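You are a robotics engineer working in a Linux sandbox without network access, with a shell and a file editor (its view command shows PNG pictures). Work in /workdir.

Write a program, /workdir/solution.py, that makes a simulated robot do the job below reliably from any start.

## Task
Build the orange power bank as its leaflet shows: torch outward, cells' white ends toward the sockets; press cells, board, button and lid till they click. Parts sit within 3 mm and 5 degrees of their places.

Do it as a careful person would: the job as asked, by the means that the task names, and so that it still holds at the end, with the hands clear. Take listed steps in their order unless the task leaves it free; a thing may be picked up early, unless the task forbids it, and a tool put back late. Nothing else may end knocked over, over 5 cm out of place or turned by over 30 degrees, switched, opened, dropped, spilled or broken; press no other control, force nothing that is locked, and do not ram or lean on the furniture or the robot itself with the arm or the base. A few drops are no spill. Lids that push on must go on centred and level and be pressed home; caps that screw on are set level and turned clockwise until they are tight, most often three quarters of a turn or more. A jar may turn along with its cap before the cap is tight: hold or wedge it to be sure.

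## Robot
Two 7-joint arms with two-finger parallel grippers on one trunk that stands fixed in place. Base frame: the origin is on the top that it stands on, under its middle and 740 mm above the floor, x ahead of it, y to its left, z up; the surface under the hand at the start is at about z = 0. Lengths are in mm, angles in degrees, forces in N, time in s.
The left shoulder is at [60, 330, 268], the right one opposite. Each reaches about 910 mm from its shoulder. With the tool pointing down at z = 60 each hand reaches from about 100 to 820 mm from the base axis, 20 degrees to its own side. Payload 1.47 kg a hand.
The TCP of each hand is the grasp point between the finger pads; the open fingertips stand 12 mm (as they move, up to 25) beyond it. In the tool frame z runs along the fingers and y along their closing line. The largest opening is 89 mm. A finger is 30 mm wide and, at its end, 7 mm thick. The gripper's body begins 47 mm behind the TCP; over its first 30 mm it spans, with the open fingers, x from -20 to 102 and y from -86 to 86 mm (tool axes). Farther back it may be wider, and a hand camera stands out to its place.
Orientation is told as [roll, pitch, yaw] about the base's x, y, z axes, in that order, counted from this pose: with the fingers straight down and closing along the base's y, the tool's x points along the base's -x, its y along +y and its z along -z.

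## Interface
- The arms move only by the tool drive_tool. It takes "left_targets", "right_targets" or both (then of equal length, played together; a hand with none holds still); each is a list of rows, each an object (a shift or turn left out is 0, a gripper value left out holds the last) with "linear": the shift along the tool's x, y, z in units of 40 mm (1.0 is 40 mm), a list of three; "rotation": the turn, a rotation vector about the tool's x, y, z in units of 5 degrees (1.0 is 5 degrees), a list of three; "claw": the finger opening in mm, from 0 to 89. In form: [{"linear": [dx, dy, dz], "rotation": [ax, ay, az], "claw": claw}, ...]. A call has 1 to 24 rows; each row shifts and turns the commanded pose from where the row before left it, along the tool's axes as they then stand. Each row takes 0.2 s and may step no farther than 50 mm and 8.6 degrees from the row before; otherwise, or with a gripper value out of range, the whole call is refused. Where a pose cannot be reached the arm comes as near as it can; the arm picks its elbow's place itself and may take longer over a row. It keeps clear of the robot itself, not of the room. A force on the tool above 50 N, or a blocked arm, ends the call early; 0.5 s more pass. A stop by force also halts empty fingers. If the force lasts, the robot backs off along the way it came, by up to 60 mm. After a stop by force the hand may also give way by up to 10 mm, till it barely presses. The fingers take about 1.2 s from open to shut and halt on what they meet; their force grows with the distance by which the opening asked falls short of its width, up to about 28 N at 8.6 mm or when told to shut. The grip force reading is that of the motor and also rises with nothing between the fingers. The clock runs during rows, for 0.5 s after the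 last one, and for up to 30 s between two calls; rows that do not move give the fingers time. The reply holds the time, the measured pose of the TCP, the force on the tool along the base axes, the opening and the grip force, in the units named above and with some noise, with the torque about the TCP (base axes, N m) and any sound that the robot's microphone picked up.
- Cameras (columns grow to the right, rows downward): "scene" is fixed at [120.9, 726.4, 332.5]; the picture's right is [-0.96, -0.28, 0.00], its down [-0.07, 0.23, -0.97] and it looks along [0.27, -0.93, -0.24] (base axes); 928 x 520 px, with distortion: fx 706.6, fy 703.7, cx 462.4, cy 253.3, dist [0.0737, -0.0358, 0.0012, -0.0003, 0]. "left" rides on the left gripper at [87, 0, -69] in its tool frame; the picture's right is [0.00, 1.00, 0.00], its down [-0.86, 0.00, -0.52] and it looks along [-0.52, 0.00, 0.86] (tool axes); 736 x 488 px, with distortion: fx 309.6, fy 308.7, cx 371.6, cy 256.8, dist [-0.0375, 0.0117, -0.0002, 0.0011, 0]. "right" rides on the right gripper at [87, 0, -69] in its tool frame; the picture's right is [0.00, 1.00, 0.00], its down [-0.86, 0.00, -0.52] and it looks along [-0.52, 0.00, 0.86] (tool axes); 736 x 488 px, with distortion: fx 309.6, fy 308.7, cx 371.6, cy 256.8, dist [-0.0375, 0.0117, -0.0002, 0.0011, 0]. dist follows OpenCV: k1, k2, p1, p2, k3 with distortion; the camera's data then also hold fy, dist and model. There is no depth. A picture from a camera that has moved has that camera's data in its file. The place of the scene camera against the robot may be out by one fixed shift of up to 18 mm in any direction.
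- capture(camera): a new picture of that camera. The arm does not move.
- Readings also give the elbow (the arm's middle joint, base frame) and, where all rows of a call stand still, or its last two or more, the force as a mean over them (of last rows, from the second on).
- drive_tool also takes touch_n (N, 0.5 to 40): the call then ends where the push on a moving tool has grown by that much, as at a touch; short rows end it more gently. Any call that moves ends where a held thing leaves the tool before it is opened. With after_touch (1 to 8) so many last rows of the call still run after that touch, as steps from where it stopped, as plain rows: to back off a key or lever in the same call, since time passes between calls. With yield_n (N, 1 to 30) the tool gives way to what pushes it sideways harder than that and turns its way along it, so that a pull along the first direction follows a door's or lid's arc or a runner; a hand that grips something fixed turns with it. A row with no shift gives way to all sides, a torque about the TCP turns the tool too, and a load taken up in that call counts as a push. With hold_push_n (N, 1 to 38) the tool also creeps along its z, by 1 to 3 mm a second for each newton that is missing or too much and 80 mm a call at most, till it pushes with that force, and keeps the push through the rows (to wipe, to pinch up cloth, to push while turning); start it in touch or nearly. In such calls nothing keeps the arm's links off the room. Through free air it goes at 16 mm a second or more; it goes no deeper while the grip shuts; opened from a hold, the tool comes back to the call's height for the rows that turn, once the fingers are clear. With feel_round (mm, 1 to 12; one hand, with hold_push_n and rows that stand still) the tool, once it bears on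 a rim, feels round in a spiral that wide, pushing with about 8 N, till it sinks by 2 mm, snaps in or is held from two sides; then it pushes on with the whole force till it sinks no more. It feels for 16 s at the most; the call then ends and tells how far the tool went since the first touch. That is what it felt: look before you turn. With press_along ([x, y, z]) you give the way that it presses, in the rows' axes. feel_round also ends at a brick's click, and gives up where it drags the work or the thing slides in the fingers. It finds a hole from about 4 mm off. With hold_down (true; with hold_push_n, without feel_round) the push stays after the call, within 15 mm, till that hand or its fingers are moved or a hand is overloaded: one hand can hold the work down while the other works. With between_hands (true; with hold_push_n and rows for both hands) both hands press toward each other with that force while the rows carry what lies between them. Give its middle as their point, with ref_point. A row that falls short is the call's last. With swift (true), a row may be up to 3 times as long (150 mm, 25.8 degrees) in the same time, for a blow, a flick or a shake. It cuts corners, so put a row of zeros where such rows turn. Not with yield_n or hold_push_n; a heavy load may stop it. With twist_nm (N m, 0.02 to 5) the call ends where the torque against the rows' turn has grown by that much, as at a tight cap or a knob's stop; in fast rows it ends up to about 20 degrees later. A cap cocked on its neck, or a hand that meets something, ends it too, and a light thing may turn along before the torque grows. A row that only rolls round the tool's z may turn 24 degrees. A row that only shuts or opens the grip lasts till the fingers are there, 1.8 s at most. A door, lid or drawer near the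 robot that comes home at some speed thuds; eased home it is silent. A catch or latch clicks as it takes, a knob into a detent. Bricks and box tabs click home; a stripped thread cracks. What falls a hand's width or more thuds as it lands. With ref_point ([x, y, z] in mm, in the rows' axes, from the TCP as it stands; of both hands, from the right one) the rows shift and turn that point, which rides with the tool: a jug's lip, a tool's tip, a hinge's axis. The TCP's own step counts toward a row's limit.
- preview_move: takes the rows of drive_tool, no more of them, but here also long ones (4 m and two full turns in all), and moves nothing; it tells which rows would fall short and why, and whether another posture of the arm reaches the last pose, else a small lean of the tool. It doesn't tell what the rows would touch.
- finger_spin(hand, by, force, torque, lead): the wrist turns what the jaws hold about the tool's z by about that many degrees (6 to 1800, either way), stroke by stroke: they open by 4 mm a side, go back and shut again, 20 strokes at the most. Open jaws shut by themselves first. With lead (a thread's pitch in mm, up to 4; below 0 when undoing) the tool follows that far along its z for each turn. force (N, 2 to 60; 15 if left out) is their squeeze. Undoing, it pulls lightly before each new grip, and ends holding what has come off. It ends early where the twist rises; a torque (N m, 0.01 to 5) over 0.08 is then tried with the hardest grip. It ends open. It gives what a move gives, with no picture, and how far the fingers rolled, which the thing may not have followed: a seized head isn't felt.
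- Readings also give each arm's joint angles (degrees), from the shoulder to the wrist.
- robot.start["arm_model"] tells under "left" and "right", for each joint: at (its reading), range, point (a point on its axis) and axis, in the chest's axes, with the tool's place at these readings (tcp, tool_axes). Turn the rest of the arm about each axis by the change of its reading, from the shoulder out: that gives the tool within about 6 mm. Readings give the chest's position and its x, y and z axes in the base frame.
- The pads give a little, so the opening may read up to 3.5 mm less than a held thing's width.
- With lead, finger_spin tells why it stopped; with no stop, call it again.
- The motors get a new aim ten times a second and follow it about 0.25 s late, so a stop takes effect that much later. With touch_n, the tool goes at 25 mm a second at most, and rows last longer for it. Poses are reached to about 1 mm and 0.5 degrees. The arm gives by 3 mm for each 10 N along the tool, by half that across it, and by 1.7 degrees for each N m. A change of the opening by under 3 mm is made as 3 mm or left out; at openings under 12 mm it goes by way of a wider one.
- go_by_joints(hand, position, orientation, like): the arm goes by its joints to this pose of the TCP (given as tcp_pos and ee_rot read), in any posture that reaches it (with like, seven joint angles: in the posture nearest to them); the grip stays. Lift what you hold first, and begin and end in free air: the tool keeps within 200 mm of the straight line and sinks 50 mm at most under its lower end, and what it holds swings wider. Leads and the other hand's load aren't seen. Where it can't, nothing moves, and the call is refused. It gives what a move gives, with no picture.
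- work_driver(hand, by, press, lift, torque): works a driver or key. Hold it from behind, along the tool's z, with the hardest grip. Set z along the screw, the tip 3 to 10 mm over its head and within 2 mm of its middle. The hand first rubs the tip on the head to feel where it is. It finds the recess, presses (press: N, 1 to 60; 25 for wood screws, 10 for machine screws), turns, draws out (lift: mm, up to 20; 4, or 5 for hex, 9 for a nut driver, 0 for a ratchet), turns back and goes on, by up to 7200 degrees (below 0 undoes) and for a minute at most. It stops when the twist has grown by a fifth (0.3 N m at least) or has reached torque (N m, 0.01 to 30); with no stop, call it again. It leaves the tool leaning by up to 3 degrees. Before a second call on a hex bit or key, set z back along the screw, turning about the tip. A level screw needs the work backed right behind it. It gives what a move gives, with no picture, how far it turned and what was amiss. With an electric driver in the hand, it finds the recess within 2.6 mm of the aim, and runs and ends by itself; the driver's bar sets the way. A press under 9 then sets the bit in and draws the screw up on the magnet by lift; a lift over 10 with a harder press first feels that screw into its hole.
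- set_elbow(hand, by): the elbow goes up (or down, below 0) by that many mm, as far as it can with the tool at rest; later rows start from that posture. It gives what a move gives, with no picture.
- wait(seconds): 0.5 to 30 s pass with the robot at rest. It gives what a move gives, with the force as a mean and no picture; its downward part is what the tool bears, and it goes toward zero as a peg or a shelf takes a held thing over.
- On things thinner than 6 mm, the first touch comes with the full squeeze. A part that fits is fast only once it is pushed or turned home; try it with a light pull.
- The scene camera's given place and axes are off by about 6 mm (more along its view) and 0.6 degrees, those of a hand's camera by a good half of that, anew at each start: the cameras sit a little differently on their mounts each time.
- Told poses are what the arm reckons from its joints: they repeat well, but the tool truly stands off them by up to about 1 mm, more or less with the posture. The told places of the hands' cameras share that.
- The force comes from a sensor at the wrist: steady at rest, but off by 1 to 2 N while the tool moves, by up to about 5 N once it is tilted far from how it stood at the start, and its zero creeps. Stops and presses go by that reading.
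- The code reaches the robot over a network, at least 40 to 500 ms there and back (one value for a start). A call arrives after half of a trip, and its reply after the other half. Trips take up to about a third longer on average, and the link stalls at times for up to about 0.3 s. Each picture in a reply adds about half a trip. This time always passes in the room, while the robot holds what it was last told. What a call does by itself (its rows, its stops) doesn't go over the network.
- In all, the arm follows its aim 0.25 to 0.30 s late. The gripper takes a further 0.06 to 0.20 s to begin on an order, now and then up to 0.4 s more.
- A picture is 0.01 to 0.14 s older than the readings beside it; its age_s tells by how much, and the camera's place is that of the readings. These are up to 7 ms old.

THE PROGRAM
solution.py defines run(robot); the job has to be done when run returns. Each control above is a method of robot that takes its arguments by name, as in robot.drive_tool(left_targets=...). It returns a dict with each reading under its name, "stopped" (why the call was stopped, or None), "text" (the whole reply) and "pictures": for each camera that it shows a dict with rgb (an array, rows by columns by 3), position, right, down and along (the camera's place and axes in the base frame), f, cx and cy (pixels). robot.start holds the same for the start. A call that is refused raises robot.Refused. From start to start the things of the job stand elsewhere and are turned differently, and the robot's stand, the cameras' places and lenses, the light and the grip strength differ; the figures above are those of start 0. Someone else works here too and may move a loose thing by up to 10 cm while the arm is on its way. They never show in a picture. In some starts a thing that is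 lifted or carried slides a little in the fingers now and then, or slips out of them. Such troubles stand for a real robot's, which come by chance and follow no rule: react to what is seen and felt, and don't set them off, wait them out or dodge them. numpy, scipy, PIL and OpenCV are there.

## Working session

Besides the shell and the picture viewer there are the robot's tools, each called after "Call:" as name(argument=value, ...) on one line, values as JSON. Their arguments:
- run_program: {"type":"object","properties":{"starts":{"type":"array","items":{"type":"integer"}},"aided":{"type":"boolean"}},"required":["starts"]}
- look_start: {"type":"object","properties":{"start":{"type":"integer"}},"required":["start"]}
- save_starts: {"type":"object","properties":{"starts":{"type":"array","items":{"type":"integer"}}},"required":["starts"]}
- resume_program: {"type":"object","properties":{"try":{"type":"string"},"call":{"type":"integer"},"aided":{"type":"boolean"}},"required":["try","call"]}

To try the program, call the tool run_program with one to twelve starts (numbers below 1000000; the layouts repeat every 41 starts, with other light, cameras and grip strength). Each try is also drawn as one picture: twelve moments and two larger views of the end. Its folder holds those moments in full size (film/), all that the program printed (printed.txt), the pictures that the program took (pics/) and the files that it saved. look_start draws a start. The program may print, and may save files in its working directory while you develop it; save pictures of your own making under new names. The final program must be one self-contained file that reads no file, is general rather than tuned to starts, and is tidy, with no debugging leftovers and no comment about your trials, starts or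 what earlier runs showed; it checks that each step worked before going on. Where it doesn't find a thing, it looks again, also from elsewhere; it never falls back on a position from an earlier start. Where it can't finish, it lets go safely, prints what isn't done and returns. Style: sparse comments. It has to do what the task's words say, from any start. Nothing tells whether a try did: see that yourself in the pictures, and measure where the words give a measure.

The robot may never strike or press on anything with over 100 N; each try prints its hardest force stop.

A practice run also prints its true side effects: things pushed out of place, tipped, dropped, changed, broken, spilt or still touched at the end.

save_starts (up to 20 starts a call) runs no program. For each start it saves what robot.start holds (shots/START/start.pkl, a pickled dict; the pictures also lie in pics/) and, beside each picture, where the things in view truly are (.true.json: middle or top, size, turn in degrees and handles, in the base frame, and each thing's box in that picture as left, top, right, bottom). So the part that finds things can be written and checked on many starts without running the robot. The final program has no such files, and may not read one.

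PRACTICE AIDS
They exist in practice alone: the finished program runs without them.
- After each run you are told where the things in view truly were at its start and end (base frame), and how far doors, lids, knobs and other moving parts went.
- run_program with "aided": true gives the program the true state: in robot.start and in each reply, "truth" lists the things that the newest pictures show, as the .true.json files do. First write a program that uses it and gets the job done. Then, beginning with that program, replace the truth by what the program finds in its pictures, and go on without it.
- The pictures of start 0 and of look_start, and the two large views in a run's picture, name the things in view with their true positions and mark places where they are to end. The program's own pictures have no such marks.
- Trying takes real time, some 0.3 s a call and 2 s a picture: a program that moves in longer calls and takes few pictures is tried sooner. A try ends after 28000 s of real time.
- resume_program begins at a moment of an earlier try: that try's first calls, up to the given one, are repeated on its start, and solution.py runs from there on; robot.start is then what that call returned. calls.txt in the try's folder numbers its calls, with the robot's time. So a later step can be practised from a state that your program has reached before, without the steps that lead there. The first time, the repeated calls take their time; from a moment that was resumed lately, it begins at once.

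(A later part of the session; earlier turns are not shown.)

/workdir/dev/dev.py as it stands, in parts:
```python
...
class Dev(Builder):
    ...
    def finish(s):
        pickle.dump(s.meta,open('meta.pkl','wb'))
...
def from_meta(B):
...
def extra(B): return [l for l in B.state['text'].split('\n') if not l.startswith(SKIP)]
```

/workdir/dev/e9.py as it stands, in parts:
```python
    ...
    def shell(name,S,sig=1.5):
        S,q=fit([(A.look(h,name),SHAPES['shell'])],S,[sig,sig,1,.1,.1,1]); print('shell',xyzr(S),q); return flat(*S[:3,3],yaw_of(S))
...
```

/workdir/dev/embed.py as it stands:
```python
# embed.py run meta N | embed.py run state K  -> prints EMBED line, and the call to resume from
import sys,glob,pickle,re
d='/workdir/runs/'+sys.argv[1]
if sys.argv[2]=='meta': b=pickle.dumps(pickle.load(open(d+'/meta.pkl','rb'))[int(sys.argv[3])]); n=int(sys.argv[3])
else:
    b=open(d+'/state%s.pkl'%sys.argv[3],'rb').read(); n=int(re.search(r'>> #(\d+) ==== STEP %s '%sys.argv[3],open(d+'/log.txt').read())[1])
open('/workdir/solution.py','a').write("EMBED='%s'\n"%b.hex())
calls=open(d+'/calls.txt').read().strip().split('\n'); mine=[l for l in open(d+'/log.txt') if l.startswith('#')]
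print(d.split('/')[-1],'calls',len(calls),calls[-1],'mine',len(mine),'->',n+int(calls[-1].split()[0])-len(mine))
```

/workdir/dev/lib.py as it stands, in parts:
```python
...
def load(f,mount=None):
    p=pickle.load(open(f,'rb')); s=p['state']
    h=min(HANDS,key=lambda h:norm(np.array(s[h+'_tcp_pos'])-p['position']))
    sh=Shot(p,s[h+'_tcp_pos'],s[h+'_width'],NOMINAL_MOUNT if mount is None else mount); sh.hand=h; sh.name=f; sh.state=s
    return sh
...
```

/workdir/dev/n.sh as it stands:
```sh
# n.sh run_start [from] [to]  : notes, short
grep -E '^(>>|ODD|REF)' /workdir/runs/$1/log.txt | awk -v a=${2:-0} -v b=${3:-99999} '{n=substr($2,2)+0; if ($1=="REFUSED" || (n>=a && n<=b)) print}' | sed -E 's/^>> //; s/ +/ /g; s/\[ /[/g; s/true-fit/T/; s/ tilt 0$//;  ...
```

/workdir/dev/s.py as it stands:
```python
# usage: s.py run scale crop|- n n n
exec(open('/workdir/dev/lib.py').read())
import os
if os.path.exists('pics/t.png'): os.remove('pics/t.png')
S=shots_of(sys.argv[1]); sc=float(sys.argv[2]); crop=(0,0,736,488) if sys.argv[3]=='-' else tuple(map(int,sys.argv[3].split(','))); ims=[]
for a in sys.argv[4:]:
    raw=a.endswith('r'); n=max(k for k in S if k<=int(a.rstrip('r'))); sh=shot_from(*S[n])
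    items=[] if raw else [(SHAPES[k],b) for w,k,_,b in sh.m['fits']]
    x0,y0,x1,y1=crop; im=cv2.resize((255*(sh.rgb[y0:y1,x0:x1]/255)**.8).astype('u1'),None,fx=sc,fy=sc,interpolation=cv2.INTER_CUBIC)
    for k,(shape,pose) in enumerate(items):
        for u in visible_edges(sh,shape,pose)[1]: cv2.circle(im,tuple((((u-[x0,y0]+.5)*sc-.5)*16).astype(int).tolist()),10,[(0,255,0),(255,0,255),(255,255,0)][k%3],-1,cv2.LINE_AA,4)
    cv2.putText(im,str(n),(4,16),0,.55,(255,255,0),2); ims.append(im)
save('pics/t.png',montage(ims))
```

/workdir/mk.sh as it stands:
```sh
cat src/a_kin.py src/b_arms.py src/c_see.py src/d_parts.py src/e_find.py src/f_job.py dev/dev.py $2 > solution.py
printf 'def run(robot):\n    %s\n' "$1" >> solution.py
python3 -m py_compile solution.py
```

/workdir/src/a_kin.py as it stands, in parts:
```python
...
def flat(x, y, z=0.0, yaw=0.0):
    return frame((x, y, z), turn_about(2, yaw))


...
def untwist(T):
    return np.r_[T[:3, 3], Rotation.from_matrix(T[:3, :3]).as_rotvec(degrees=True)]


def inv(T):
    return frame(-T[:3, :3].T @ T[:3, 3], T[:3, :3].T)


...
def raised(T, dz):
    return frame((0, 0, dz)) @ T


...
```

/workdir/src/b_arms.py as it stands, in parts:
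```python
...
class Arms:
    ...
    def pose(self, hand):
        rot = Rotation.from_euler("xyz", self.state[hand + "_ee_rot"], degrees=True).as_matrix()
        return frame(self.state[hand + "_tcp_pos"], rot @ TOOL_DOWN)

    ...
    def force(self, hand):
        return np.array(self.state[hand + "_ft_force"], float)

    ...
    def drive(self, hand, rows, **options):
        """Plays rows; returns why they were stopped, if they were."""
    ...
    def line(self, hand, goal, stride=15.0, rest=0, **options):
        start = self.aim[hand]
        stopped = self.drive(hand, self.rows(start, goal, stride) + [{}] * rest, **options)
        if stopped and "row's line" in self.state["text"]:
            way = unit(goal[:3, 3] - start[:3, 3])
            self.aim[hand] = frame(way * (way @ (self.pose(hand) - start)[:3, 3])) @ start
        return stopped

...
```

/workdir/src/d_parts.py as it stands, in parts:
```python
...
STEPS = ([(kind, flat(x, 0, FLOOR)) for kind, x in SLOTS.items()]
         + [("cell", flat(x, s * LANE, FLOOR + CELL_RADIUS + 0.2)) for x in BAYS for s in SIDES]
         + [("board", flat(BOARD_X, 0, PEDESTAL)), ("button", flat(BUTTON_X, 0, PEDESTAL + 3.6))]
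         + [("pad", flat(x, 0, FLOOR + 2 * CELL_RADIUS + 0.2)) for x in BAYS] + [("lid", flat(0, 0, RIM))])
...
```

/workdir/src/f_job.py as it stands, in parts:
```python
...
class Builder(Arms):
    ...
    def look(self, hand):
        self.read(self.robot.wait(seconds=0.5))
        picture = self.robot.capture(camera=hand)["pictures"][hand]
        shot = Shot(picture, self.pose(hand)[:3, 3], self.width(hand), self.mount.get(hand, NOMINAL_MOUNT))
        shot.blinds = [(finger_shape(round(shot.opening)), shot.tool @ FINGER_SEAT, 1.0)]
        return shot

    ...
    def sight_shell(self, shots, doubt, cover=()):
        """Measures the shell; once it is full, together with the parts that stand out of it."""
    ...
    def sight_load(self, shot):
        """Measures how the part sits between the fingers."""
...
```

View /workdir/pics/t.png

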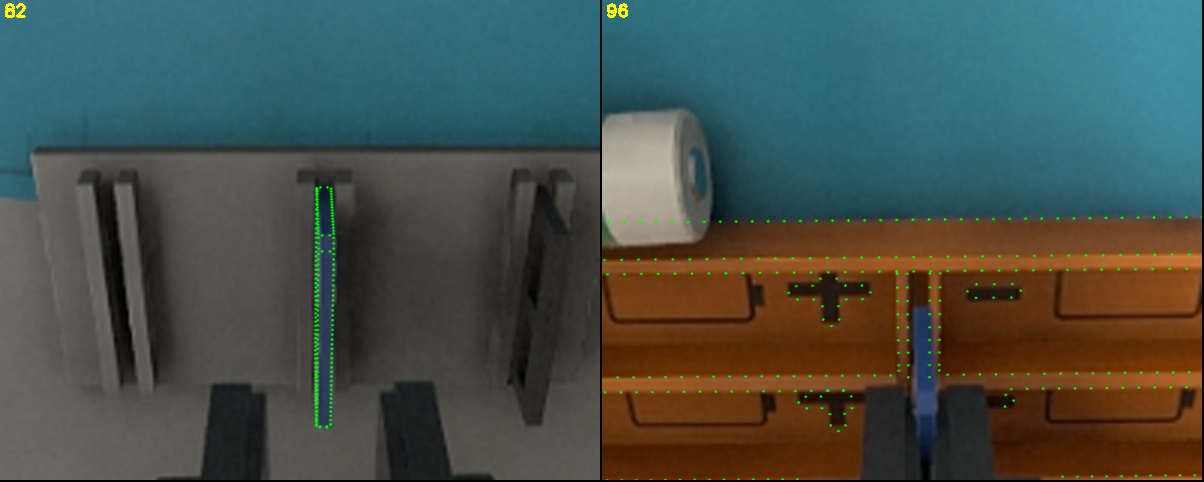

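Call:
resume_program(try="035_start0", call=96, aided=true)

```text
start 0: the program ran to its end; ended at 162 s after 27 calls; force stops 0; side effects: pb bridge is still touched; picture: runs/036_start0/film.png
truly, at the start (base frame, mm): orange bank shell middle [265.0, -91.0, 6.0], turned -22.0 degrees; white torch plate middle [197.0, -272.0, 15.0], turned -84.0 degrees; blue contact plate middle [200.0, -310.0, 15.0], turned -84.0 degrees; black socket plate middle [204.0, -348.0, 15.0], turned -84.0 degrees; grey foam pad middle [414.0, -305.0, 15.0], turned -90.0 degrees; grey foam pad middle [476.0, -305.0, 15.0], turned -90.0 degrees; green battery cell middle [274.0, 172.0, 9.0], turned -159.0 degrees; green battery cell middle [124.0, -39.0, 9.0], turned 173.0 degrees; green battery cell middle [203.0, -30.0, 9.0], turned -18.0 degrees; green battery cell middle [360.0, 73.0, 9.0], turned -111.0 degrees; red power board middle [299.0, -207.0, 17.0], turned -82.0 degrees; yellow push button middle [342.0, -270.0, 7.0], turned -123.0 degrees; orange bank lid middle [449.0, -82.0, 7.0], turned -71.0 degrees; foam pad rest middle [445.0, -305.0, 7.0], turned -90.0 degrees; power board rest middle [299.0, -206.0, 7.0], turned -82.0 degrees; leaflet middle [615.0, -147.0, 133.0], turned -91.0 degrees
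truly, at the end (base frame, mm): orange bank shell middle [264.0, -91.0, 6.0], turned -22.0 degrees; white torch plate middle [181.0, -57.0, 14.0], turned -22.0 degrees; blue contact plate middle [248.0, -84.0, 32.0], turned -22.0 degrees; black socket plate middle [204.0, -347.0, 15.0], turned -84.0 degrees; grey foam pad middle [414.0, -305.0, 15.0], turned -90.0 degrees; grey foam pad middle [476.0, -305.0, 15.0], turned -90.0 degrees; green battery cell middle [274.0, 172.0, 9.0], turned -159.0 degrees; green battery cell middle [124.0, -39.0, 9.0], turned 173.0 degrees; green battery cell middle [203.0, -30.0, 9.0], turned -18.0 degrees; green battery cell middle [360.0, 73.0, 9.0], turned -111.0 degrees; red power board middle [299.0, -207.0, 17.0], turned -82.0 degrees; yellow push button middle [342.0, -270.0, 7.0], turned -123.0 degrees; orange bank lid middle [449.0, -82.0, 7.0], turned -71.0 degrees; white cell rest middle [229.0, 46.0, 3.0], turned -105.0 degrees; power board rest middle [299.0, -206.0, 7.0], turned -82.0 degrees; grey plate rest middle [200.0, -310.0, 5.0], turned -84.0 degrees
0 [-0.41 -0.46] [-0.56  0.22  4.16 -0.    0.1   0.08] [-0.1  0.   0.2]
0.5 [0.14 0.12] [ 0.59  0.05  7.66 -0.    0.1   0.08] [ 0.  -0.2  0.5]
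-0.5 [-0.28  0.1 ] [-0.89 -0.02  3.36 -0.    0.1   0.08] [0.  0.2 0. ]
1 [ 0.49 -0.31] [ 0.84 -0.28  7.76 -0.    0.1   0.08] [-0.1 -0.1  0.6]
-1 [0.15 0.32] [-0.63 -0.13  3.16 -0.    0.1   0.08] [-0.2  0.   0. ]
1.5 [0.5  0.27] [ 2.23 -0.25  8.76 -0.    0.1   0.08] [0.1 0.  0.3]
-1.5 [ 0.4  -0.15] [-1.04 -0.19  7.56 -0.    0.1   0.08] [0.  0.2 0.4]
2 [0.64 0.36] [ 2.9  -0.3   8.86 -0.    0.1   0.08] [-0.1 -0.1  0.5]
-2 [0.31 0.39] [-1.51  0.16  7.46 -0.    0.1   0.08] [0.  0.  0.2]
```

```bash
cd /workdir && cat > dev/x4.py <<'E'
def probe(robot):
    B=Dev(robot); h=from_meta(B); kind,seat=STEPS[len(B.fitted)]; load=B.load
    for dx,dy in ((0.8,0),(-2,0),(0.5,3.5),(-0.5,-4),(2,2)):
        goal=B.shell.pose@seat@flat(dx,dy)@inv(load.offset)
        B.line(h,raised(goal,14),3,rest=1)
        B.line(h,raised(goal,4),1.2,touch_n=3)
        T=inv(B.shell.pose@seat)@B.pose(h)@load.offset
        print(dx,dy,untwist(T),B.force(h)); t=B.state['clock']
        B.drive(h,[{}]*2,hold_push_n=6,feel_round=4); B.aim[h]=B.pose(h)
        T=inv(B.shell.pose@seat)@B.pose(h)@load.offset
        print('   ',untwist(T),B.force(h),round(B.state['clock']-t,1),extra(B))
        B.line(h,raised(B.pose(h),17-T[2,3]),3)
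        s=B.look(h); B.sight_load(s); B.sight_shell([s],2)
    B.finish(); print(*[l[:150] for l in open('log.txt') if l.startswith(('>>'))],sep='')
E
sh mk.sh 'probe(robot)' dev/x4.py; python3 dev/embed.py 035_start0 meta 96
```

```text
035_start0 calls 199 199 230.2 s drive_tool mine 199 -> 96
```

Call:
resume_program(try="035_start0", call=96, aided=true)

```text
start 0: the program ran to its end; ended at 190 s after 30 calls; force stops 0; side effects: pb bridge is still touched; picture: runs/037_start0/film.png
truly, at the start (base frame, mm): orange bank shell middle [265.0, -91.0, 6.0], turned -22.0 degrees; white torch plate middle [197.0, -272.0, 15.0], turned -84.0 degrees; blue contact plate middle [200.0, -310.0, 15.0], turned -84.0 degrees; black socket plate middle [204.0, -348.0, 15.0], turned -84.0 degrees; grey foam pad middle [414.0, -305.0, 15.0], turned -90.0 degrees; grey foam pad middle [476.0, -305.0, 15.0], turned -90.0 degrees; green battery cell middle [274.0, 172.0, 9.0], turned -159.0 degrees; green battery cell middle [124.0, -39.0, 9.0], turned 173.0 degrees; green battery cell middle [203.0, -30.0, 9.0], turned -18.0 degrees; green battery cell middle [360.0, 73.0, 9.0], turned -111.0 degrees; red power board middle [299.0, -207.0, 17.0], turned -82.0 degrees; yellow push button middle [342.0, -270.0, 7.0], turned -123.0 degrees; orange bank lid middle [449.0, -82.0, 7.0], turned -71.0 degrees; foam pad rest middle [445.0, -305.0, 7.0], turned -90.0 degrees; power board rest middle [299.0, -206.0, 7.0], turned -82.0 degrees; leaflet middle [615.0, -147.0, 133.0], turned -91.0 degrees
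truly, at the end (base frame, mm): orange bank shell middle [263.0, -87.0, 6.0], turned -23.0 degrees; white torch plate middle [180.0, -52.0, 14.0], turned -23.0 degrees; blue contact plate middle [247.0, -81.0, 31.0], turned -22.0 degrees; black socket plate middle [204.0, -347.0, 15.0], turned -84.0 degrees; grey foam pad middle [414.0, -305.0, 15.0], turned -90.0 degrees; grey foam pad middle [476.0, -305.0, 15.0], turned -90.0 degrees; green battery cell middle [274.0, 172.0, 9.0], turned -159.0 degrees; green battery cell middle [124.0, -39.0, 9.0], turned 173.0 degrees; green battery cell middle [205.0, -23.0, 9.0], turned -19.0 degrees; green battery cell middle [360.0, 73.0, 9.0], turned -111.0 degrees; red power board middle [299.0, -207.0, 17.0], turned -82.0 degrees; yellow push button middle [342.0, -270.0, 7.0], turned -123.0 degrees; orange bank lid middle [449.0, -82.0, 7.0], turned -71.0 degrees; white cell rest middle [229.0, 46.0, 3.0], turned -105.0 degrees; power board rest middle [299.0, -206.0, 7.0], turned -82.0 degrees; grey plate rest middle [200.0, -310.0, 5.0], turned -84.0 degrees
0.8 0 [ 0.91 -0.47  7.76 -0.    0.1   0.08] [-0.2 -0.1  0.3]
    [-1.8  -0.18 -0.44 -0.    0.1   0.08] [-0.1  0.6  1.2] 4.7 ['the left tool went since the first touch: [-2.7, 1.9, -8.1]', 'stopped in row 2 (left hand): it sank and bears again, or is held from two sides; the commanded pose is now the measured one']
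-2 0 [-1.64  0.42  7.68 -0.    0.1   0.24] [-0.1  0.   0.6]
    [ 0.76 -0.56 -0.42 -0.1  -0.2  -0.26] [0.1 0.3 0.8] 4.2 ['the left tool went since the first touch: [1.3, -0.8, -7.9]', 'stopped in row 2 (left hand): it sank and bears again, or is held from two sides; the commanded pose is now the measured one']
0.5 3.5 [ 0.48  3.33  8.96 -0.1  -0.2  -0.17] [0.1 0.  0.3]
    [ 1.9   3.94  8.86 -0.1  -0.1  -0.27] [-1.1  1.1  7.6] 17.2 ['the left tool went since the first touch: [1.4, 0.5, 0.0]']
-0.5 -4 [-1.25 -2.58  8.92 -0.1  -0.    0.32] [0.1 0.  0.3]
    [-1.53  2.19 -0.38 -0.2  -0.1   0.32] [-0.1  0.2  0.5] 9.2 ['the left tool went since the first touch: [1.0, 5.5, -9.3]', 'stopped in row 2 (left hand): it sank and bears again, or is held from two sides; the commanded pose is now the measured one']
2 2 [ 2.04  1.79  8.92 -0.2  -0.1   0.16] [-0.1  0.   0.3]
    [-0.78  2.77 -0.68 -0.1  -0.    0.06] [-0.3  0.2  0.5] 6.5 ['the left tool went since the first touch: [-2.4, 2.7, -9.4]', 'stopped in row 2 (left hand): it sank and bears again, or is held from two sides; the commanded pose is now the measured one']
>> #6 load contact plate [-0.01  0.53  0.44  0.82 -0.    0.01] 0.92 | true-fit [-0.1 -0.5 -1.3] 0 tilt 0
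>> #6 shell  [-1.3   0.29  0.08 -0.01 -0.02 -0.16] 0.97 | true-fit [ 0.2  0.2 -1.9] 0 tilt 0
>> #12 load contact plate [-0.03 -0.51 -0.18  0.13 -0.01  0.02] 0.95 | true-fit [-0.3 -0.2 -0.8] -0 tilt 0
>> #12 shell  [ 0.68 -0.18 -0.07 -0.01 -0.02 -0.08] 0.97 | true-fit [-0.4 -0.4 -1.9] 1 tilt 0
>> #18 load contact plate [-0.01  0.69  0.31  1.27 -0.    0.01] 0.99 | true-fit [ 0.1 -1.2 -0.5] -0 tilt 0
>> #18 shell  [-0.09 -2.42 -0.16 -0.   -0.01  0.51] 0.98 | true-fit [-0.4 -0.2 -1.7] 0 tilt 0
>> #24 load contact plate [-0.    0.54  0.39  0.92 -0.    0.  ] 0.92 | true-fit [-0.1 -0.8 -1.5] -0 tilt 0
>> #24 shell  [-1.48  2.34  0.09 -0.02 -0.02 -0.34] 0.96 | true-fit [ 0.1  0.1 -1.8] 0 tilt 0
>> #30 load contact plate [-0.02  0.38 -0.06  1.22 -0.    0.02] 0.93 | true-fit [-0.8 -0.7 -0.8] 0 tilt 0
>> #30 shell  [-0.73  2.88 -0.22 -0.02 -0.02 -0.55] 0.94 | true-fit [-0.3  0.1 -1.6] -0 tilt 0
```

```bash
cd /workdir && W=125 sh dev/n.sh 035_start10 255 | head -60; echo; W=125 sh dev/n.sh 035_start11 230 | head -60
```

```text
#255 load cell [0.44 0 0.14 0 0.37 0.01] 0.95 | T [-0.1 -0.2 0.7] -0
#255 shell [0.25 0.35 -0.25 0 -0.01 -0.46] 0.99 | T [0.6 0.3 -0.6] 0
#258 shell [-0.22 0.11 0 0 -0.01 -0.05] 0.99 | T [0.8 0.2 -0.6] 0
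#260 down cell [-0.32 0.16 -2.38 -0.1 0 -0.08] 1.5 
#266 shell [0.21 -2.22 0.18 0 -0.01 -0.73] 0.96 | T [0.6 0.4 -0.8] 0
#266 check cell [-0.73 0.96 0.16 0 -0.99 -1.06] 0.94 | T [1.5 0 -0.4] 1
#266 paint cell 0.88
#271 touch cell [-0.32 -0.57 0.48 -0.2 0 -0.01] [0.1 0.2 1.2] 
#274 pressed cell [-0.35 -1.57 0.68 0.1 0 -0.01] (([-1.7, 2. , 12.1]), 1) 
#280 ==== STEP 6 cell real 430s
#280 plan cell left cost 114 price 0 [219.99 135.78] lift 6.0
#291 sight cell [1.47 -3.81 0.14 0 -0.04 0.09] 0.03 | T [47. 21.5 -0.2] -60 tilt 152
#291 way cell 0.39 0.02
#291 again the cell is not where it was
#304 stock 3 1 {}
#304 plan cell left cost 108 price 0 [259.95 153.89] lift 6.0
#315 sight cell [-0.66 -0.76 -1.62 0 0.21 -1.35] 0.61 | T [10.7 3.2 0.7] -179 tilt 152
#315 way cell 0.82 0.58
#318 shut cell [0.18 -0.35 0.45 0 -0.11 -0.18] (18.5, 20.4) 
#326 load cell [-0.21 0 0.33 0 0.14 0 ] 0.26 | T [-10.6 0.6 0.3] -180 tilt 137
#326 load cell [8.86 0.06 5.85 0 -4.13 -0.06] 0.22 | T [-19.6 2.2 -5.1] -178 tilt 137
#326 shell [0.85 0.36 0.39 0 0 0.11] 0.97 | T [0 -0.1 -0.5] 0
#329 shell [0.01 -0.24 0.12 0.01 -0.01 0.03] 0.97 | T [0 0.1 -0.6] 0
#330 down cell [-0.51 5.3 -19.71 0 0.17 0.13] 6.0 
#334 shell [0.16 -0.08 0.02 0 -0.01 0.01] 0.98 | T [-0.2 0.2 -0.7] 0
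#335 down cell [0.85 4.47 -17.43 0.1 0.07 0.11] 6.0 
#339 shell [-0.06 -0.46 -0.09 0.01 0 -0.05] 0.98 | T [-0.1 0.7 -0.6] 0
#340 down cell [-0.73 5.13 -17.35 0.1 0.11 -0.04] 6.0 
#344 shell [0.08 0.15 -0.11 0 -0.02 0.05] 0.99 | T [-0.2 -0.5 -0.5] 0
#345 down cell [0.35 4.37 -17.66 0.1 0.1 0.01] 6.0 
#349 shell [-0.08 -0.14 0.26 0.01 -0.01 -0.01] 0.98 | T [-0.1 -0.3 -0.7] 0
#350 down cell [-1.05 3.65 -17.48 0.1 0.08 0.1 ] 6.0 
#354 shell [-0.07 0.08 0.04 0.01 -0.01 -0.02] 0.99 | T [0 -0.4 -0.8] 0
#355 down cell [-0.91 4.18 -17.2 0.1 0.11 -0.02] 6.0 
#359 shell [-0.52 0 -0.11 0 -0.01 0.02] 0.99 | T [0.5 -0.4 -0.6] 0
#360 down cell [0.88 4.21 -17.2 0.1 0.1 0.01] 6.0 
#364 shell [0.32 -0.05 -0.03 0 -0.02 -0.02] 0.99 | T [0.2 -0.4 -0.6] 0
#365 down cell [-2.12 3.51 -17.52 0.1 0.08 0.08] 6.0 

#230 ==== STEP 4 cell real 329s
#230 plan cell left cost 86 price 0 [231.75 -129.93] lift 5.5
#241 sight cell [0.32 0.22 -0.94 0 -0.25 -0.13] 0.82 | T [0.4 -0.7 0.6] 0
#241 way cell 0.94 0.5
#244 shut cell [0.12 0.03 0.46 -0.1 0.15 -0.14] (18.1, 20.4) 
#252 load cell [0.04 0 0.05 0 0.85 0 ] 0.8 | T [1.3 0.5 0 ] 0 tilt 15
#252 shell [0.31 -0.45 0.24 -0.01 0 -0.06] 0.92 | T [1. 0.1 -0.5] 1
#255 shell [-0.13 -0.01 -0.1 0 0 0.04] 0.95 | T [1. -0.1 -0.4] 1
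#261 down cell [0.04 -2.26 -6.15 0.1 0.33 0.07] 6.5 
#267 shell [-0.14 -0.09 0.15 -0.01 0.01 -0.04] 0.97 | T [1.1 -0.2 -0.6] 1
#267 check cell [-0.18 0.12 -0.28 0 0.13 0.22] 0.93 | T [1.7 -0.8 0.2] 0 tilt 31
#267 paint cell 0.85
#272 touch cell [-0.54 0.64 0.45 0 0.2 0.21] [0.2 0.9 1. ] 
#272 pressed cell [-0.54 0.64 0.45 0 0.2 0.21] (([0.2, 0.9, 1. ]), 1) 
#278 ==== STEP 5 cell real 389s
#278 plan cell left cost 48 price 0 [466.28 86.61] lift 1.5
#289 sight cell [-0.36 -0.16 -1.47 0 -0.7 0.05] 0.93 | T [0.6 -0.2 0.5] 0
#289 way cell 0.96 0.44
#292 shut cell [-0.1 -0.38 0.06 -0.1 0 0.04] (18.1, 20.4) 
#296 SLIDE cell [-0.85 -2.41 0 0 ] w 18.1
#300 load cell [-0.56 0 -0.54 0 0.03 -0.01] 0.8 | T [1.3 -0.1 1.2] -0 tilt 1
#300 shell [0.51 0.36 -0.26 0 0 0.09] 0.95 | T [0.8 0.3 -0.3] 1
#303 shell [0.06 0.26 -0.01 0 0 -0.05] 0.96 | T [0.6 0.4 -0.3] 1
#305 down cell [0.98 0.15 -2.38 0 -0.1 0.05] 1.5 
#311 shell [-0.09 -2.99 -0.13 0 0 -1.19] 0.96 | T [0.5 0 -0.2] -0
#311 check cell [0.81 0.45 -0.02 0 -0.18 0 ] 0.81 | T [0.8 0.6 0.4] -0
#311 paint cell 0.92
#316 touch cell [0.26 -0.11 0.05 0.1 0 -0.14] [-0.2 0.8 1.9] 
#316 pressed cell [0.26 -0.11 0.05 0.1 0 -0.14] (([-0.2, 0.8, 1.9]), 1) 
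#322 ==== STEP 6 cell real 435s
#322 plan cell left cost 102 price 0 [156.52 24.43] lift 5.5
#333 sight cell [-0.29 0.28 -0.61 0 1.72 -1.77] 0.93 | T [1.1 -0.4 1.6] -0 tilt 4
#333 way cell 0.93 0.5
#336 shut cell [0.48 -0.43 0.03 -0.13 -0.22 0.06] (18.1, 20.4) 
#340 SLIDE cell [-2.96 0.1 -1.62 0 ] w 18.1
#344 load cell [0.87 0 3.26 0 -0.72 0 ] 0.49 | T [0.6 -2.7 -0.2] -0 tilt 14
#344 load cell [2.68 0.02 2.89 0 1.51 -0.01] 0.76 | T [1. -1. 0.1] 0 tilt 14
#344 slid cell
#344 shell [0.11 0.08 0.3 -0.02 -0.01 0.1 ] 0.91 | T [1.4 0.1 -0.5] -0
#347 shell [0.15 0.12 0.04 0 -0.01 -0.11] 0.96 | T [1.3 0.3 -0.5] -0
#353 down cell [-0.17 -1.72 -8.12 -0.1 0.27 -0.01] 5.5 
#357 shell [0.28 -0.02 -0.15 -0.01 -0.01 -0.04] 0.95 | T [1.4 0.5 -0.4] -0
#361 down cell [-0.52 -1.92 -8.74 -0.1 0.26 -0.04] 5.5 
#365 shell [-0.06 -0.04 0.06 -0.01 -0.01 0.03] 0.98 | T [1.4 0.5 -0.4] -0
#373 down cell [0.07 -2.33 -8.48 -0.1 0.26 -0.01] 5.5 
#377 shell [-0.09 0.17 -0.04 -0.01 -0.01 0 ] 0.96 | T [1.2 0.4 -0.4] -0
#379 down cell [-0.82 -1.54 -8.7 -0.1 0.26 -0.01] 5.5 
#383 shell [0.13 0.22 -0.08 -0.01 -0.01 0.03] 0.95 | T [1. -0.4 -0.3] -0
#387 down cell [-0.23 -2.33 -8.38 -0.1 0.27 0.02] 5.5 
#391 shell [0.15 -0.13 0.09 0 -0.01 0.01] 0.96 | T [1.2 -0.3 -0.4] -0
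#395 down cell [-0.17 -2. -8.59 -0.1 0.28 0.03] 5.5 
#399 shell [0.08 -0.04 -0.03 0 -0.01 -0.01] 0.97 | T [1.3 -0.2 -0.4] -0
#403 down cell [-0.81 -1.78 -8.86 -0.1 0.18 0.04] 5.5 
#407 shell [0.34 0.63 0.11 -0.01 0 0.01] 0.95 | T [0.7 -0.8 -0.5] -0
#411 down cell [-0.8 -1.6 -8.28 -0.1 0.28 0.03] 5.5 
```

```bash
cd /workdir && python3 dev/s.py 035_start10 1.5 180,100,560,380 291 315 326 329; cp pics/t.png pics/t1.png;  python3 dev/s.py 035_start11 2.5 250,170,490,340 344 347 357 377; grep -E "^#(16|20|24|28|30[0-9]) " runs/035_start10/log.txt | cut -c1-120 | head -3; sh dev/n.sh 035_start10 0 60 | head
```

```text
#16 go_by_joints right {} t=27.6 p=[517.3, -270.6, 666.4] r=[31.9, -14.0, -95.1] F=[-0.1, 0.3, 0.2] M=[-0.01, -0.01, 0.0
#20 go_by_joints right {} t=36.4 p=[517.3, -270.6, 666.4] r=[31.9, -14.0, -95.1] F=[0.2, 0.1, 0.2] M=[0.02, 0.03, 0.0] w
#24 drive_tool left {} t=58.6 p=[294.1, 98.9, 238.4] r=[0.2, 27.8, 180.0] F=[0.1, -0.1, 0.4] M=[0.02, 0.04, 0.01] w=14.8
#12 calibrated left 0.97 [-0.27 1.67 1.54 -0.09 0.05 -0.29]
#23 stock 3 1 {}
#23 ==== STEP 0 torch plate real 85s
#23 plan torch plate left cost 84 price 18 [169.18 -250.21] lift 0.0
ODD #28 preview_move left ['left hand would fall short: row 5 (row 5: the arm would meet the other arm; short by 7.0 mm and 0.0 degrees; no clear post
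#40 sight torch plate [-0.3 0.05 0.07 0 0 -0.59] 0.94 | T [-0.1 -0.1 -0.1] 0
#43 shut torch plate [0.68 0.16 -0.02 -0.02 0 -0.1 ] (2.2, 24.9) 
#51 load torch plate [0 0.48 -0.87 -0.79 0 0 ] 0.95 | T [0.6 -0.5 0.4] 0
#51 shell [0.5 0.33 0.78 -0.01 -0.01 -0.03] 0.98 | T [-0.1 -0.1 -0.9] 0
#54 shell [-0.18 0.31 0.01 -0.01 0 -0.04] 0.99 | T [0.1 -0.4 -0.9] 0
```

View /workdir/pics/t1.png

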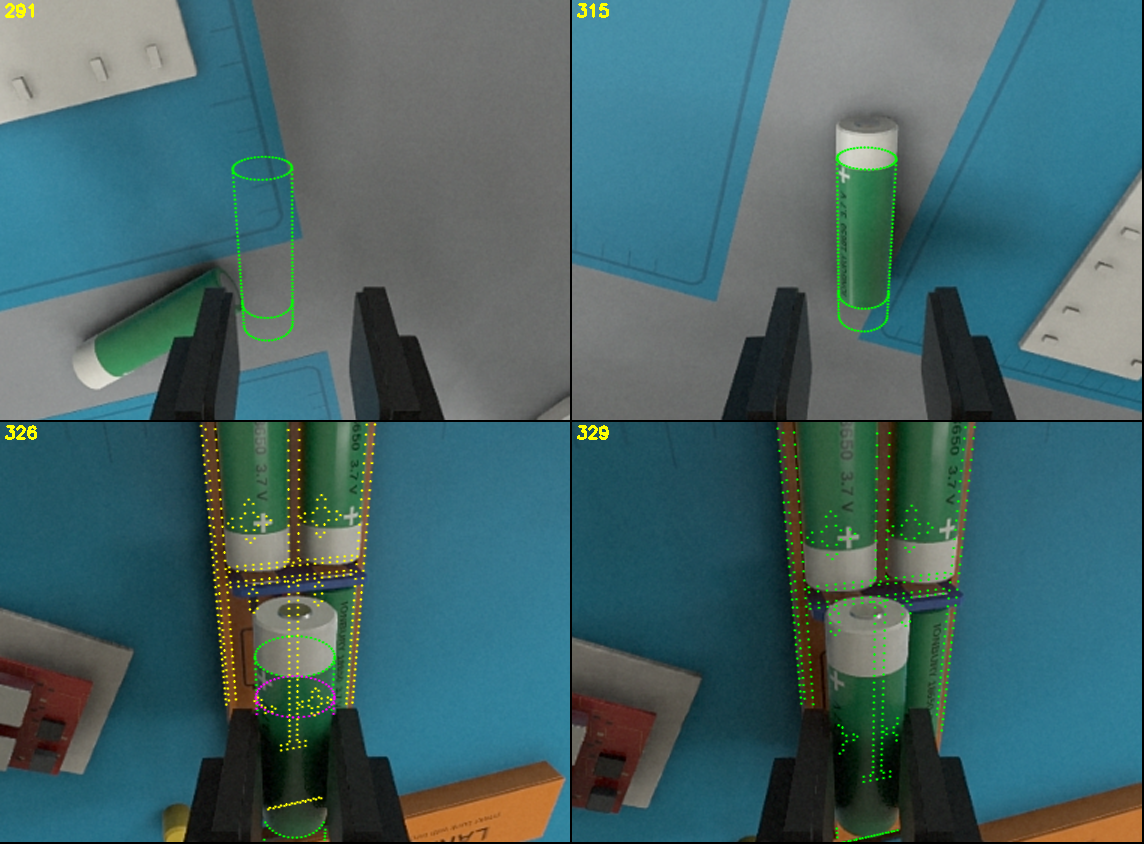

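View /workdir/pics/t.png

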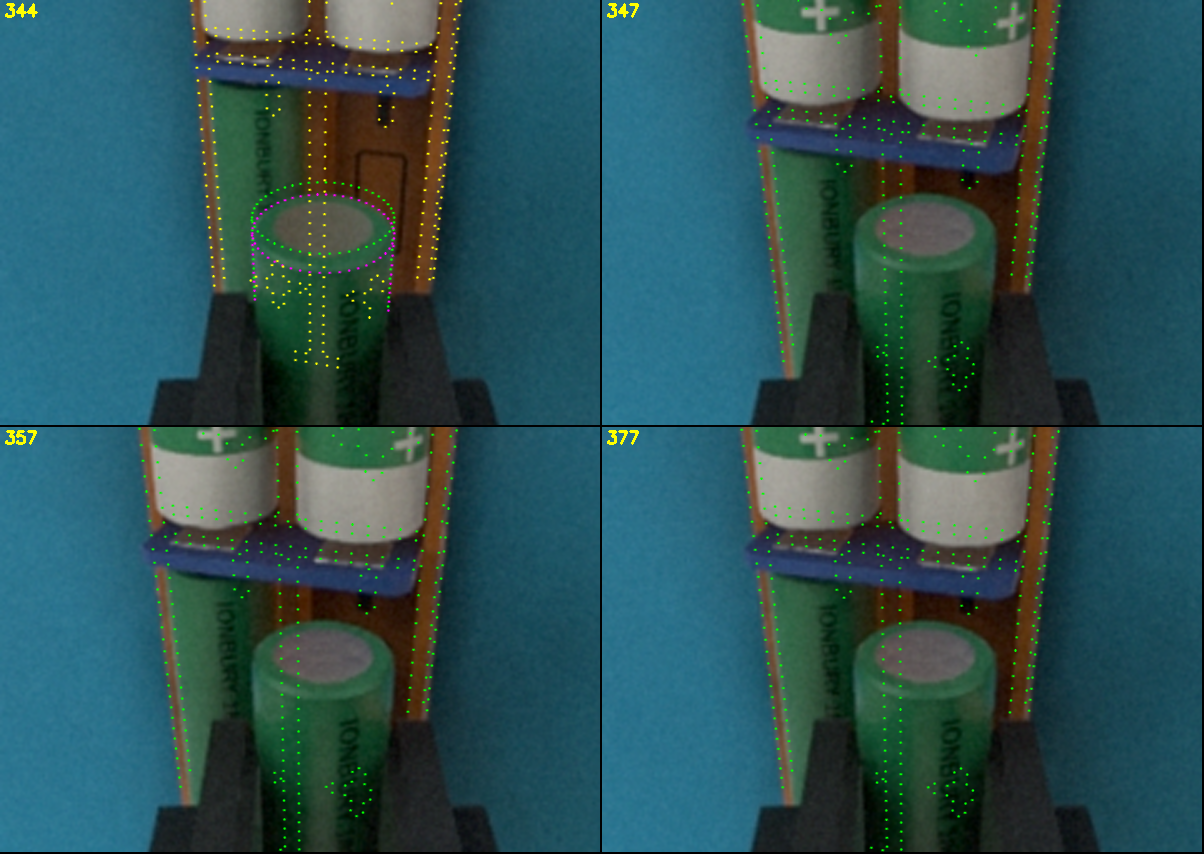

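```bash
cd /workdir && cat src/e_find.py; grep -E "^#52[3-8] |>> #5[12][0-9] " runs/035_start14/log.txt | sed -E 's/ q=\[[^]]*\]//; s/ +/ /g' | cut -c1-330
```

```text
# ---------------------------------------------------------------- finding

def level_grid(z, x, y, step):
    return np.stack(np.meshgrid(np.arange(*x, step), np.arange(*y, step), [z], indexing="ij"), -1)[:, :, 0]


def beneath(thing, points, margin):
    """Whether points lie straight over or under a thing, grown by the margin."""
    points = apply(inv(thing.pose), np.asarray(points) * [1, 1, 0] - 20 * UP)
    return thing.shape.hides(1e5 * thing.pose[2, :3], points, margin)


def contrast(a, b):
    return ramp(norm(a - b) / (np.minimum(a, b).mean(-1) + 40), 0.12, 0.3)


def on_plane(shot, z, x, y, step):
    """Points of a level grid and the colours seen there."""
    points = level_grid(z, x, y, step)
    seen = shot.shows(points.reshape(-1, 3)).reshape(points.shape[:2])
    return points, shot.colours(shot.pixels(points)) * seen[..., None]


def mat_corner(shots):
    """The far right corner of the work mat."""
    mat = 0
    for shot in shots:
        points, colours = on_plane(shot, 0, (100, 640), (-1000, 100), 3)
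        mat = np.maximum(mat, likeness(colours, "mat"))
    labels, _ = ndimage.label(ndimage.binary_opening(mat > 0.5, iterations=2))
    found = points[(labels > 0) & (np.bincount(labels.ravel())[labels] > 600)]
    if not len(found):
        raise Trouble("the work mat is not to be seen")
    return np.percentile(found[:, 0], 99.5), np.percentile(found[:, 1], 0.3)


PATCHES = {
    "shell": [("orange", (-84, 84, 12), (-17, 17, 3), 7)],
    "lid": [("orange", (-84, 40, 8), (-17, 17, 3), 15), ("black", (60.5, 65.5, 2), (-2.5, 2.5, 2), 15)],
    "torch plate": [("white", (0, 0, 1), (-16, 16, 4), z) for z in (14, 18)],
    "contact plate": [("blue", (0, 0, 1), (-16, 16, 4), z) for z in (14, 18)],
    "socket plate": [("black", (0, 0, 1), (-16, 16, 4), z) for z in (14, 18)],
    "cell": [("green", (-27, 16, 6), (-4, 4, 2), 3), ("white", (25, 29, 2), (-4, 4, 2), 3)],
    "board": [("red", (-13, -3, 2), (-16, -7, 2), 1.5), ("red", (-3, -3, 1), (-16, 16, 4), 1.5), ("grey", (4, 11, 2), (-9, 9, 2), 8)],
    "button": [("yellow", (-3, 3, 2), (-3, 3, 2), z) for z in (4, 11)],
    "pad": [("grey", (-26, 26, 4), (-14, 14, 3), 3)],
    "cell rest": [("white", (-22, 22, 3), (-65, 65, 5), 4)],
    "pad rest": [("grey", (-28, 28, 4), (-45, 45, 6), 8)],
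}


class Pattern:
    """What a thing, with others on it, shows from above: painted spots, and spots astride its outline."""

    def __init__(self, things):
        self.spots, self.paints = np.zeros((0, 3)), np.zeros(0, str)
        for thing in things:
            bare = ~beneath(thing, self.spots, 1.0)
            rows = [(paint, (x, y, z)) for paint, xs, ys, z in PATCHES[thing.kind] for x in np.linspace(*xs) for y in np.linspace(*ys)]
            self.spots = np.vstack([self.spots[bare], apply(thing.pose, [p for _, p in rows])])
            self.paints = np.r_[self.paints[bare], [paint for paint, _ in rows]]
        counts = np.array([np.sum(self.paints == paint) for paint in self.paints])
        self.weights = counts ** -0.6 / np.sum(counts ** -0.6)
        self.paint = PATCHES[things[0].kind][0][0]
        corners = apply(things[0].pose, things[0].shape.corners)
        low, high = corners.min(0), corners.max(0)
        self.half, middle = (high - low)[:2] / 2, (high + low)[:2] / 2
        ways = [(u, s) for s in SIDES for u in (-0.7, -0.25, 0.25, 0.7)]
        ways = np.array(ways + [way[::-1] for way in ways])
        outward = np.where(np.abs(ways) == 1, ways, 0)
        edge = middle + ways * self.half
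        self.top = np.median(self.spots[self.paints == self.paint, 2])
        self.rim = np.vstack([np.c_[edge + outward * out, np.full(len(edge), z)]
                              for out, z in ((-np.minimum(3, self.half), self.top), (4, high[2]), (4, low[2]))])

    def painted(self, colours):
        """How well each spot's colour goes with its paint."""
        out = np.zeros(colours.shape[:-1])
        for paint in set(self.paints):
            out[..., self.paints == paint] = likeness(colours[..., self.paints == paint, :], paint)
        return out

    def match(self, shots, pose):
        points = apply(pose, self.spots)
        weights = np.array([self.weights * shot.shows(points) for shot in shots])
        painted = self.painted(np.array([shot.colours(shot.pixels(points)[None])[0] for shot in shots]))
        return (weights * painted).sum() / (weights.sum() + 0.03)


class Chart:
    """Pictures from well above the table, searched for the things of the job."""

    def __init__(self, shots, room):
        self.shots, self.room = shots, room
        self.x, self.y = (30, room.front + 25), (room.mat_right - 70, room.mat_right + 700)
        self.open, self.grounds = [], []
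        for shot in shots:
            self.open.append(ndimage.binary_erosion(on_plane(shot, 10, self.x, self.y, 5)[1].any(2), iterations=2, border_value=1))
            small = cv2.resize(shot.rgb.astype(np.uint8), None, fx=0.25, fy=0.25, interpolation=cv2.INTER_AREA)
            self.grounds.append(cv2.resize(cv2.medianBlur(small, 41), tuple(shot.size.tolist())).astype(np.float32))

    def views(self, points):
        """For each picture: the points' colours, the ground's colours there, and how much they count."""
        i, j = (np.clip(np.rint((points[..., k] - span[0]) / 5), 0, self.open[0].shape[k] - 1).astype(int) for k, span in enumerate((self.x, self.y)))
        for shot, clear, ground in zip(self.shots, self.open, self.grounds):
            uv = shot.pixels(points).astype(np.float32)
            yield shot.colours(uv), sample(ground, uv), clear[i, j] * (350 / norm(points - shot.camera[:3, 3])) ** 4

    def shade(self, pose):
        points = apply(pose, level_grid(0, (-18, 19), (-3, 4), 3))
        sums = np.sum([((colours.mean(-1) * weight).sum(), weight.sum()) for colours, _, weight in self.views(points)], 0)
        return sums[0] / (sums[1] + 1e-3)

    def gap(self):
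        """The middle of the largest patch of the table that no picture shows well, if there is one."""
        points = level_grid(10, (70, self.room.front), self.room.mat_right + np.array([-20, 640]), 10)
        blank = sum(weight for _, _, weight in self.views(points)) < 0.25
        for thing in FIXTURES:
            blank &= norm(points[..., :2] - thing.pose[:2, 3]) > 110
        depth = ndimage.distance_transform_edt(blank)
        return points[np.unravel_index(np.argmax(depth), depth.shape)][:2] if depth.max() > 2 else None

    def seeds(self, pattern, step):
        points = level_grid(pattern.top, self.x, self.y, step)
        votes, total = 0, 1e-3
        for colours, ground, weight in self.views(points):
            votes = votes + weight * likeness(colours, pattern.paint) * contrast(colours, ground)
            total = total + weight
        near = ndimage.binary_dilation(votes / total > 0.45, iterations=1 + int(0.5 * pattern.half.min() / step))
        return points[near]

    def scores(self, pattern, places):
        """How well a pattern goes with the pictures at each (x, y, yaw)."""
        n = len(pattern.spots)
        points = np.vstack([pattern.spots, pattern.rim]) @ np.swapaxes(turn_about(2, places[:, 2]), 1, 2) + (places * [1, 1, 0])[:, None]
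        sums = np.zeros((4, len(places)))
        for colours, _, weight in self.views(points.astype(np.float32)):
            painted = pattern.painted(colours[:, :n])
            inner, *outer = np.split(colours[:, n:], 3, 1)
            edged = np.maximum(*(contrast(inner, o) for o in outer)) * np.maximum(likeness(inner, pattern.paint), 0.5)
            w, v = weight[:, :n] * pattern.weights, np.min(np.split(weight[:, n:], 3, 1), 0) / edged.shape[1]
            sums += [(w * painted).sum(1), w.sum(1), (v * edged).sum(1), v.sum(1)]
        return sums[0] / (sums[1] + 0.03) * sums[2] / (sums[3] + 0.03)

    def candidates(self, pattern, count, others):
        """The best few poses for a pattern, apart from each other and from other things, with their scores."""
        step = np.clip(pattern.half.min() / 3.5, 2, 6)
        turn = min(45, np.degrees(2 * step / pattern.half.max()))
        seeds = self.seeds(pattern, step)
        for thing in others:
            seeds = seeds[~beneath(thing, seeds, 0.5 * pattern.half.min() + 2)]
        places = np.array([(x, y, yaw) for x, y, _ in seeds for yaw in np.arange(0, 360, turn)]).reshape(-1, 3)
        scores = np.concatenate([self.scores(pattern, places[i:i + 4000]) for i in range(0, len(places), 4000)] + [[]])
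        nearby = np.array(list(itertools.product((0, -1, 1, -2, 2), repeat=3))) * [step, step, turn] / 4
        found = []
        while len(found) < count and len(scores) and scores.max() > 0.25:
            tries = places[np.argmax(scores)] + nearby
            finer = self.scores(pattern, tries)
            x, y, yaw = tries[np.argmax(finer)]
            found.append((finer.max(), flat(x, y, 0, yaw)))
            inside = np.abs(apply(inv(found[-1][1]), places * [1, 1, 0])[:, :2])
            scores[(inside < pattern.half + max(0.7 * pattern.half.min(), 6)).all(1)] = 0
        return found

    def measure(self, kind, guess, cover=()):
        sigma = {"button": (3, 3, 0.1, 0.02, 0.02, 0.02), "cell": (3, 3, 0.25, 0.02, 0.02, 4)}.get(kind, (3, 3, 0.1, 0.02, 0.02, 3))
        blinds = [Thing(thing.kind, guess @ thing.pose) for thing in cover]
        return fit([(shot.among(blinds), SHAPES[kind]) for shot in self.shots], guess, sigma)

    def find(self, kind, stance, others, count=1, cover=(), turns=(0,), least=0.42):
        """Up to so many things of a kind that stand in this way; cover gives parts that stand on or by it."""
        pattern = Pattern([Thing(kind, stance)] + [Thing(thing.kind, stance @ thing.pose) for thing in cover])
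        found = []
        for score, place in self.candidates(pattern, count + 1, others) if count else ():
            pose, share = max((self.measure(kind, place @ flat(0, 0, 0, turn) @ stance, cover) for turn in turns), key=lambda f: f[1])
            self.note("find", kind, score, share, pose)
            if score > least and share > max(least, 0.42):
                found.append((score + share, Thing(kind, pose)))
        return [thing for _, thing in sorted(found, key=lambda f: -f[0])[:count]]

    def confirm(self, kind, guess):
        """The thing, if it is about there."""
        pose, share = self.measure(kind, guess)
        score = self.scores(Pattern([Thing(kind, flat(0, 0, pose[2, 3]))]), np.array([[*pose[:2, 3], yaw_of(pose)]]))[0]
        self.note("confirm", kind, score, share, pose)
        return [Thing(kind, pose)] if score > 0.3 and share > 0.35 else []


def take_stock(chart, fitted, wanted, rests):
    """The shell and the loose parts among those wanted. Brings the rests, kept by their kind, up to date."""
    shells = chart.find("shell", flat(0, 0), FIXTURES, cover=fitted, turns=(0, 180), least=0.6 - 0.025 * len(fitted))
    loose = chart.find("lid", flat(0, 0), FIXTURES + shells, wanted["lid"], least=0.5)

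    def taken(*kinds):
        return FIXTURES + shells + loose + [rests[kind] for kind in kinds if kind in rests]

    rests.update((thing.kind, thing) for thing in chart.find("cell rest", flat(0, 0), taken(), least=0.7))
    loose += chart.find("cell", flat(0, 0, CELL_RADIUS + 1), taken(), wanted["cell"])
    plates = [kind for kind in RACK if wanted[kind]]
    for kind in [kind for kind in ("contact plate", "socket plate") if kind in plates][:1]:
        beside = [Thing(k, inv(RACK[kind]) @ RACK[k]) for k in plates if k != kind]
        for plate in chart.find(kind, flat(0, 0, 4), taken(), cover=beside):
            turned = not beside and "plate rest" in rests and rests["plate rest"].pose[:2, 0] @ plate.pose[:2, 0] < 0
            rests["plate rest"] = Thing("plate rest", plate.pose @ flat(0, 0, 0, 180 * turned) @ inv(RACK[kind]))
    for kind in plates if "plate rest" in rests else ():
        loose += chart.confirm(kind, rests["plate rest"].pose @ RACK[kind])
    for board in chart.find("board", flat(0, 0, 13), taken("plate rest"), wanted["board"]):
        rests["board rest"] = Thing("board rest", board.pose @ flat(-0.8, 0, -13))
        loose.append(board)
    loose += chart.find("button", flat(0, 0), taken("plate rest"), wanted["button"])
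    for rest in chart.find("pad rest", flat(0, 0), taken("plate rest", "cell rest", "board rest"), min(wanted["pad"], 1), least=0.35):
        rests["pad rest"] = rest
        for pad in (rest.pose @ flat(0, 31 * s, 13) for s in SIDES):
            if chart.shade(raised(pad, 3)) < 0.89 * chart.shade(raised(rest.pose, 3)):
                loose.append(Thing("pad", chart.measure("pad", pad)[0]))
    return shells, loose
>> #514 calibrated right 0.98 [ 0.3 2.16 -0.68 -0.29 0.03 0.05]
#523 capture None {'camera': 'right'}
>> #523 sight pad [-2.05 0.5 -0.8 0. -0. -1.06] 0.92 | true-fit [-0.1 -0.1 0.7] 0 tilt 0
#524 drive_tool right {} t=655.9 p=[472.3, -320.3, 55.2] r=[-0.1, -0.1, -91.2] F=[0.6, -0.4, -0.1] M=[0.08, 0.1, 0.01] w=50.8 g=0.1
#525 drive_tool right {'touch_n': 5} t=657.9 p=[472.2, -319.9, 32.4] r=[-0.1, -0.1, -91.2] F=[0.7, -0.4, 0.0] M=[0.07, 0.1, 0.0] w=50.8 g=0.1
#526 drive_tool right {} t=660.2 p=[472.3, -319.9, 32.8] r=[-0.1, 0.0, -91.2] F=[0.6, -0.3, 0.1] M=[0.06, 0.09, 0.0] w=37.5 g=6.2 ['stopped in row 3 (right hand): the held thing left the tool; the commanded pose is now the measured one']
#527 drive_tool right {} t=661.5 p=[472.4, -319.9, 32.9] r=[-0.1, 0.0, -91.2] F=[0.6, -0.3, 0.7] M=[0.06, 0.1, 0.0] w=36.0 g=4.9
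>> #527 shut pad [0.04 0.26 0.38 0.1 0. 0.12] (36.0, 4.9) 
#528 drive_tool right {} t=663.1 p=[472.1, -319.8, 50.5] r=[-0.1, 0.0, -91.2] F=[0.6, -0.2, 0.0] M=[0.05, 0.08, 0.0] w=36.0 g=4.1
```

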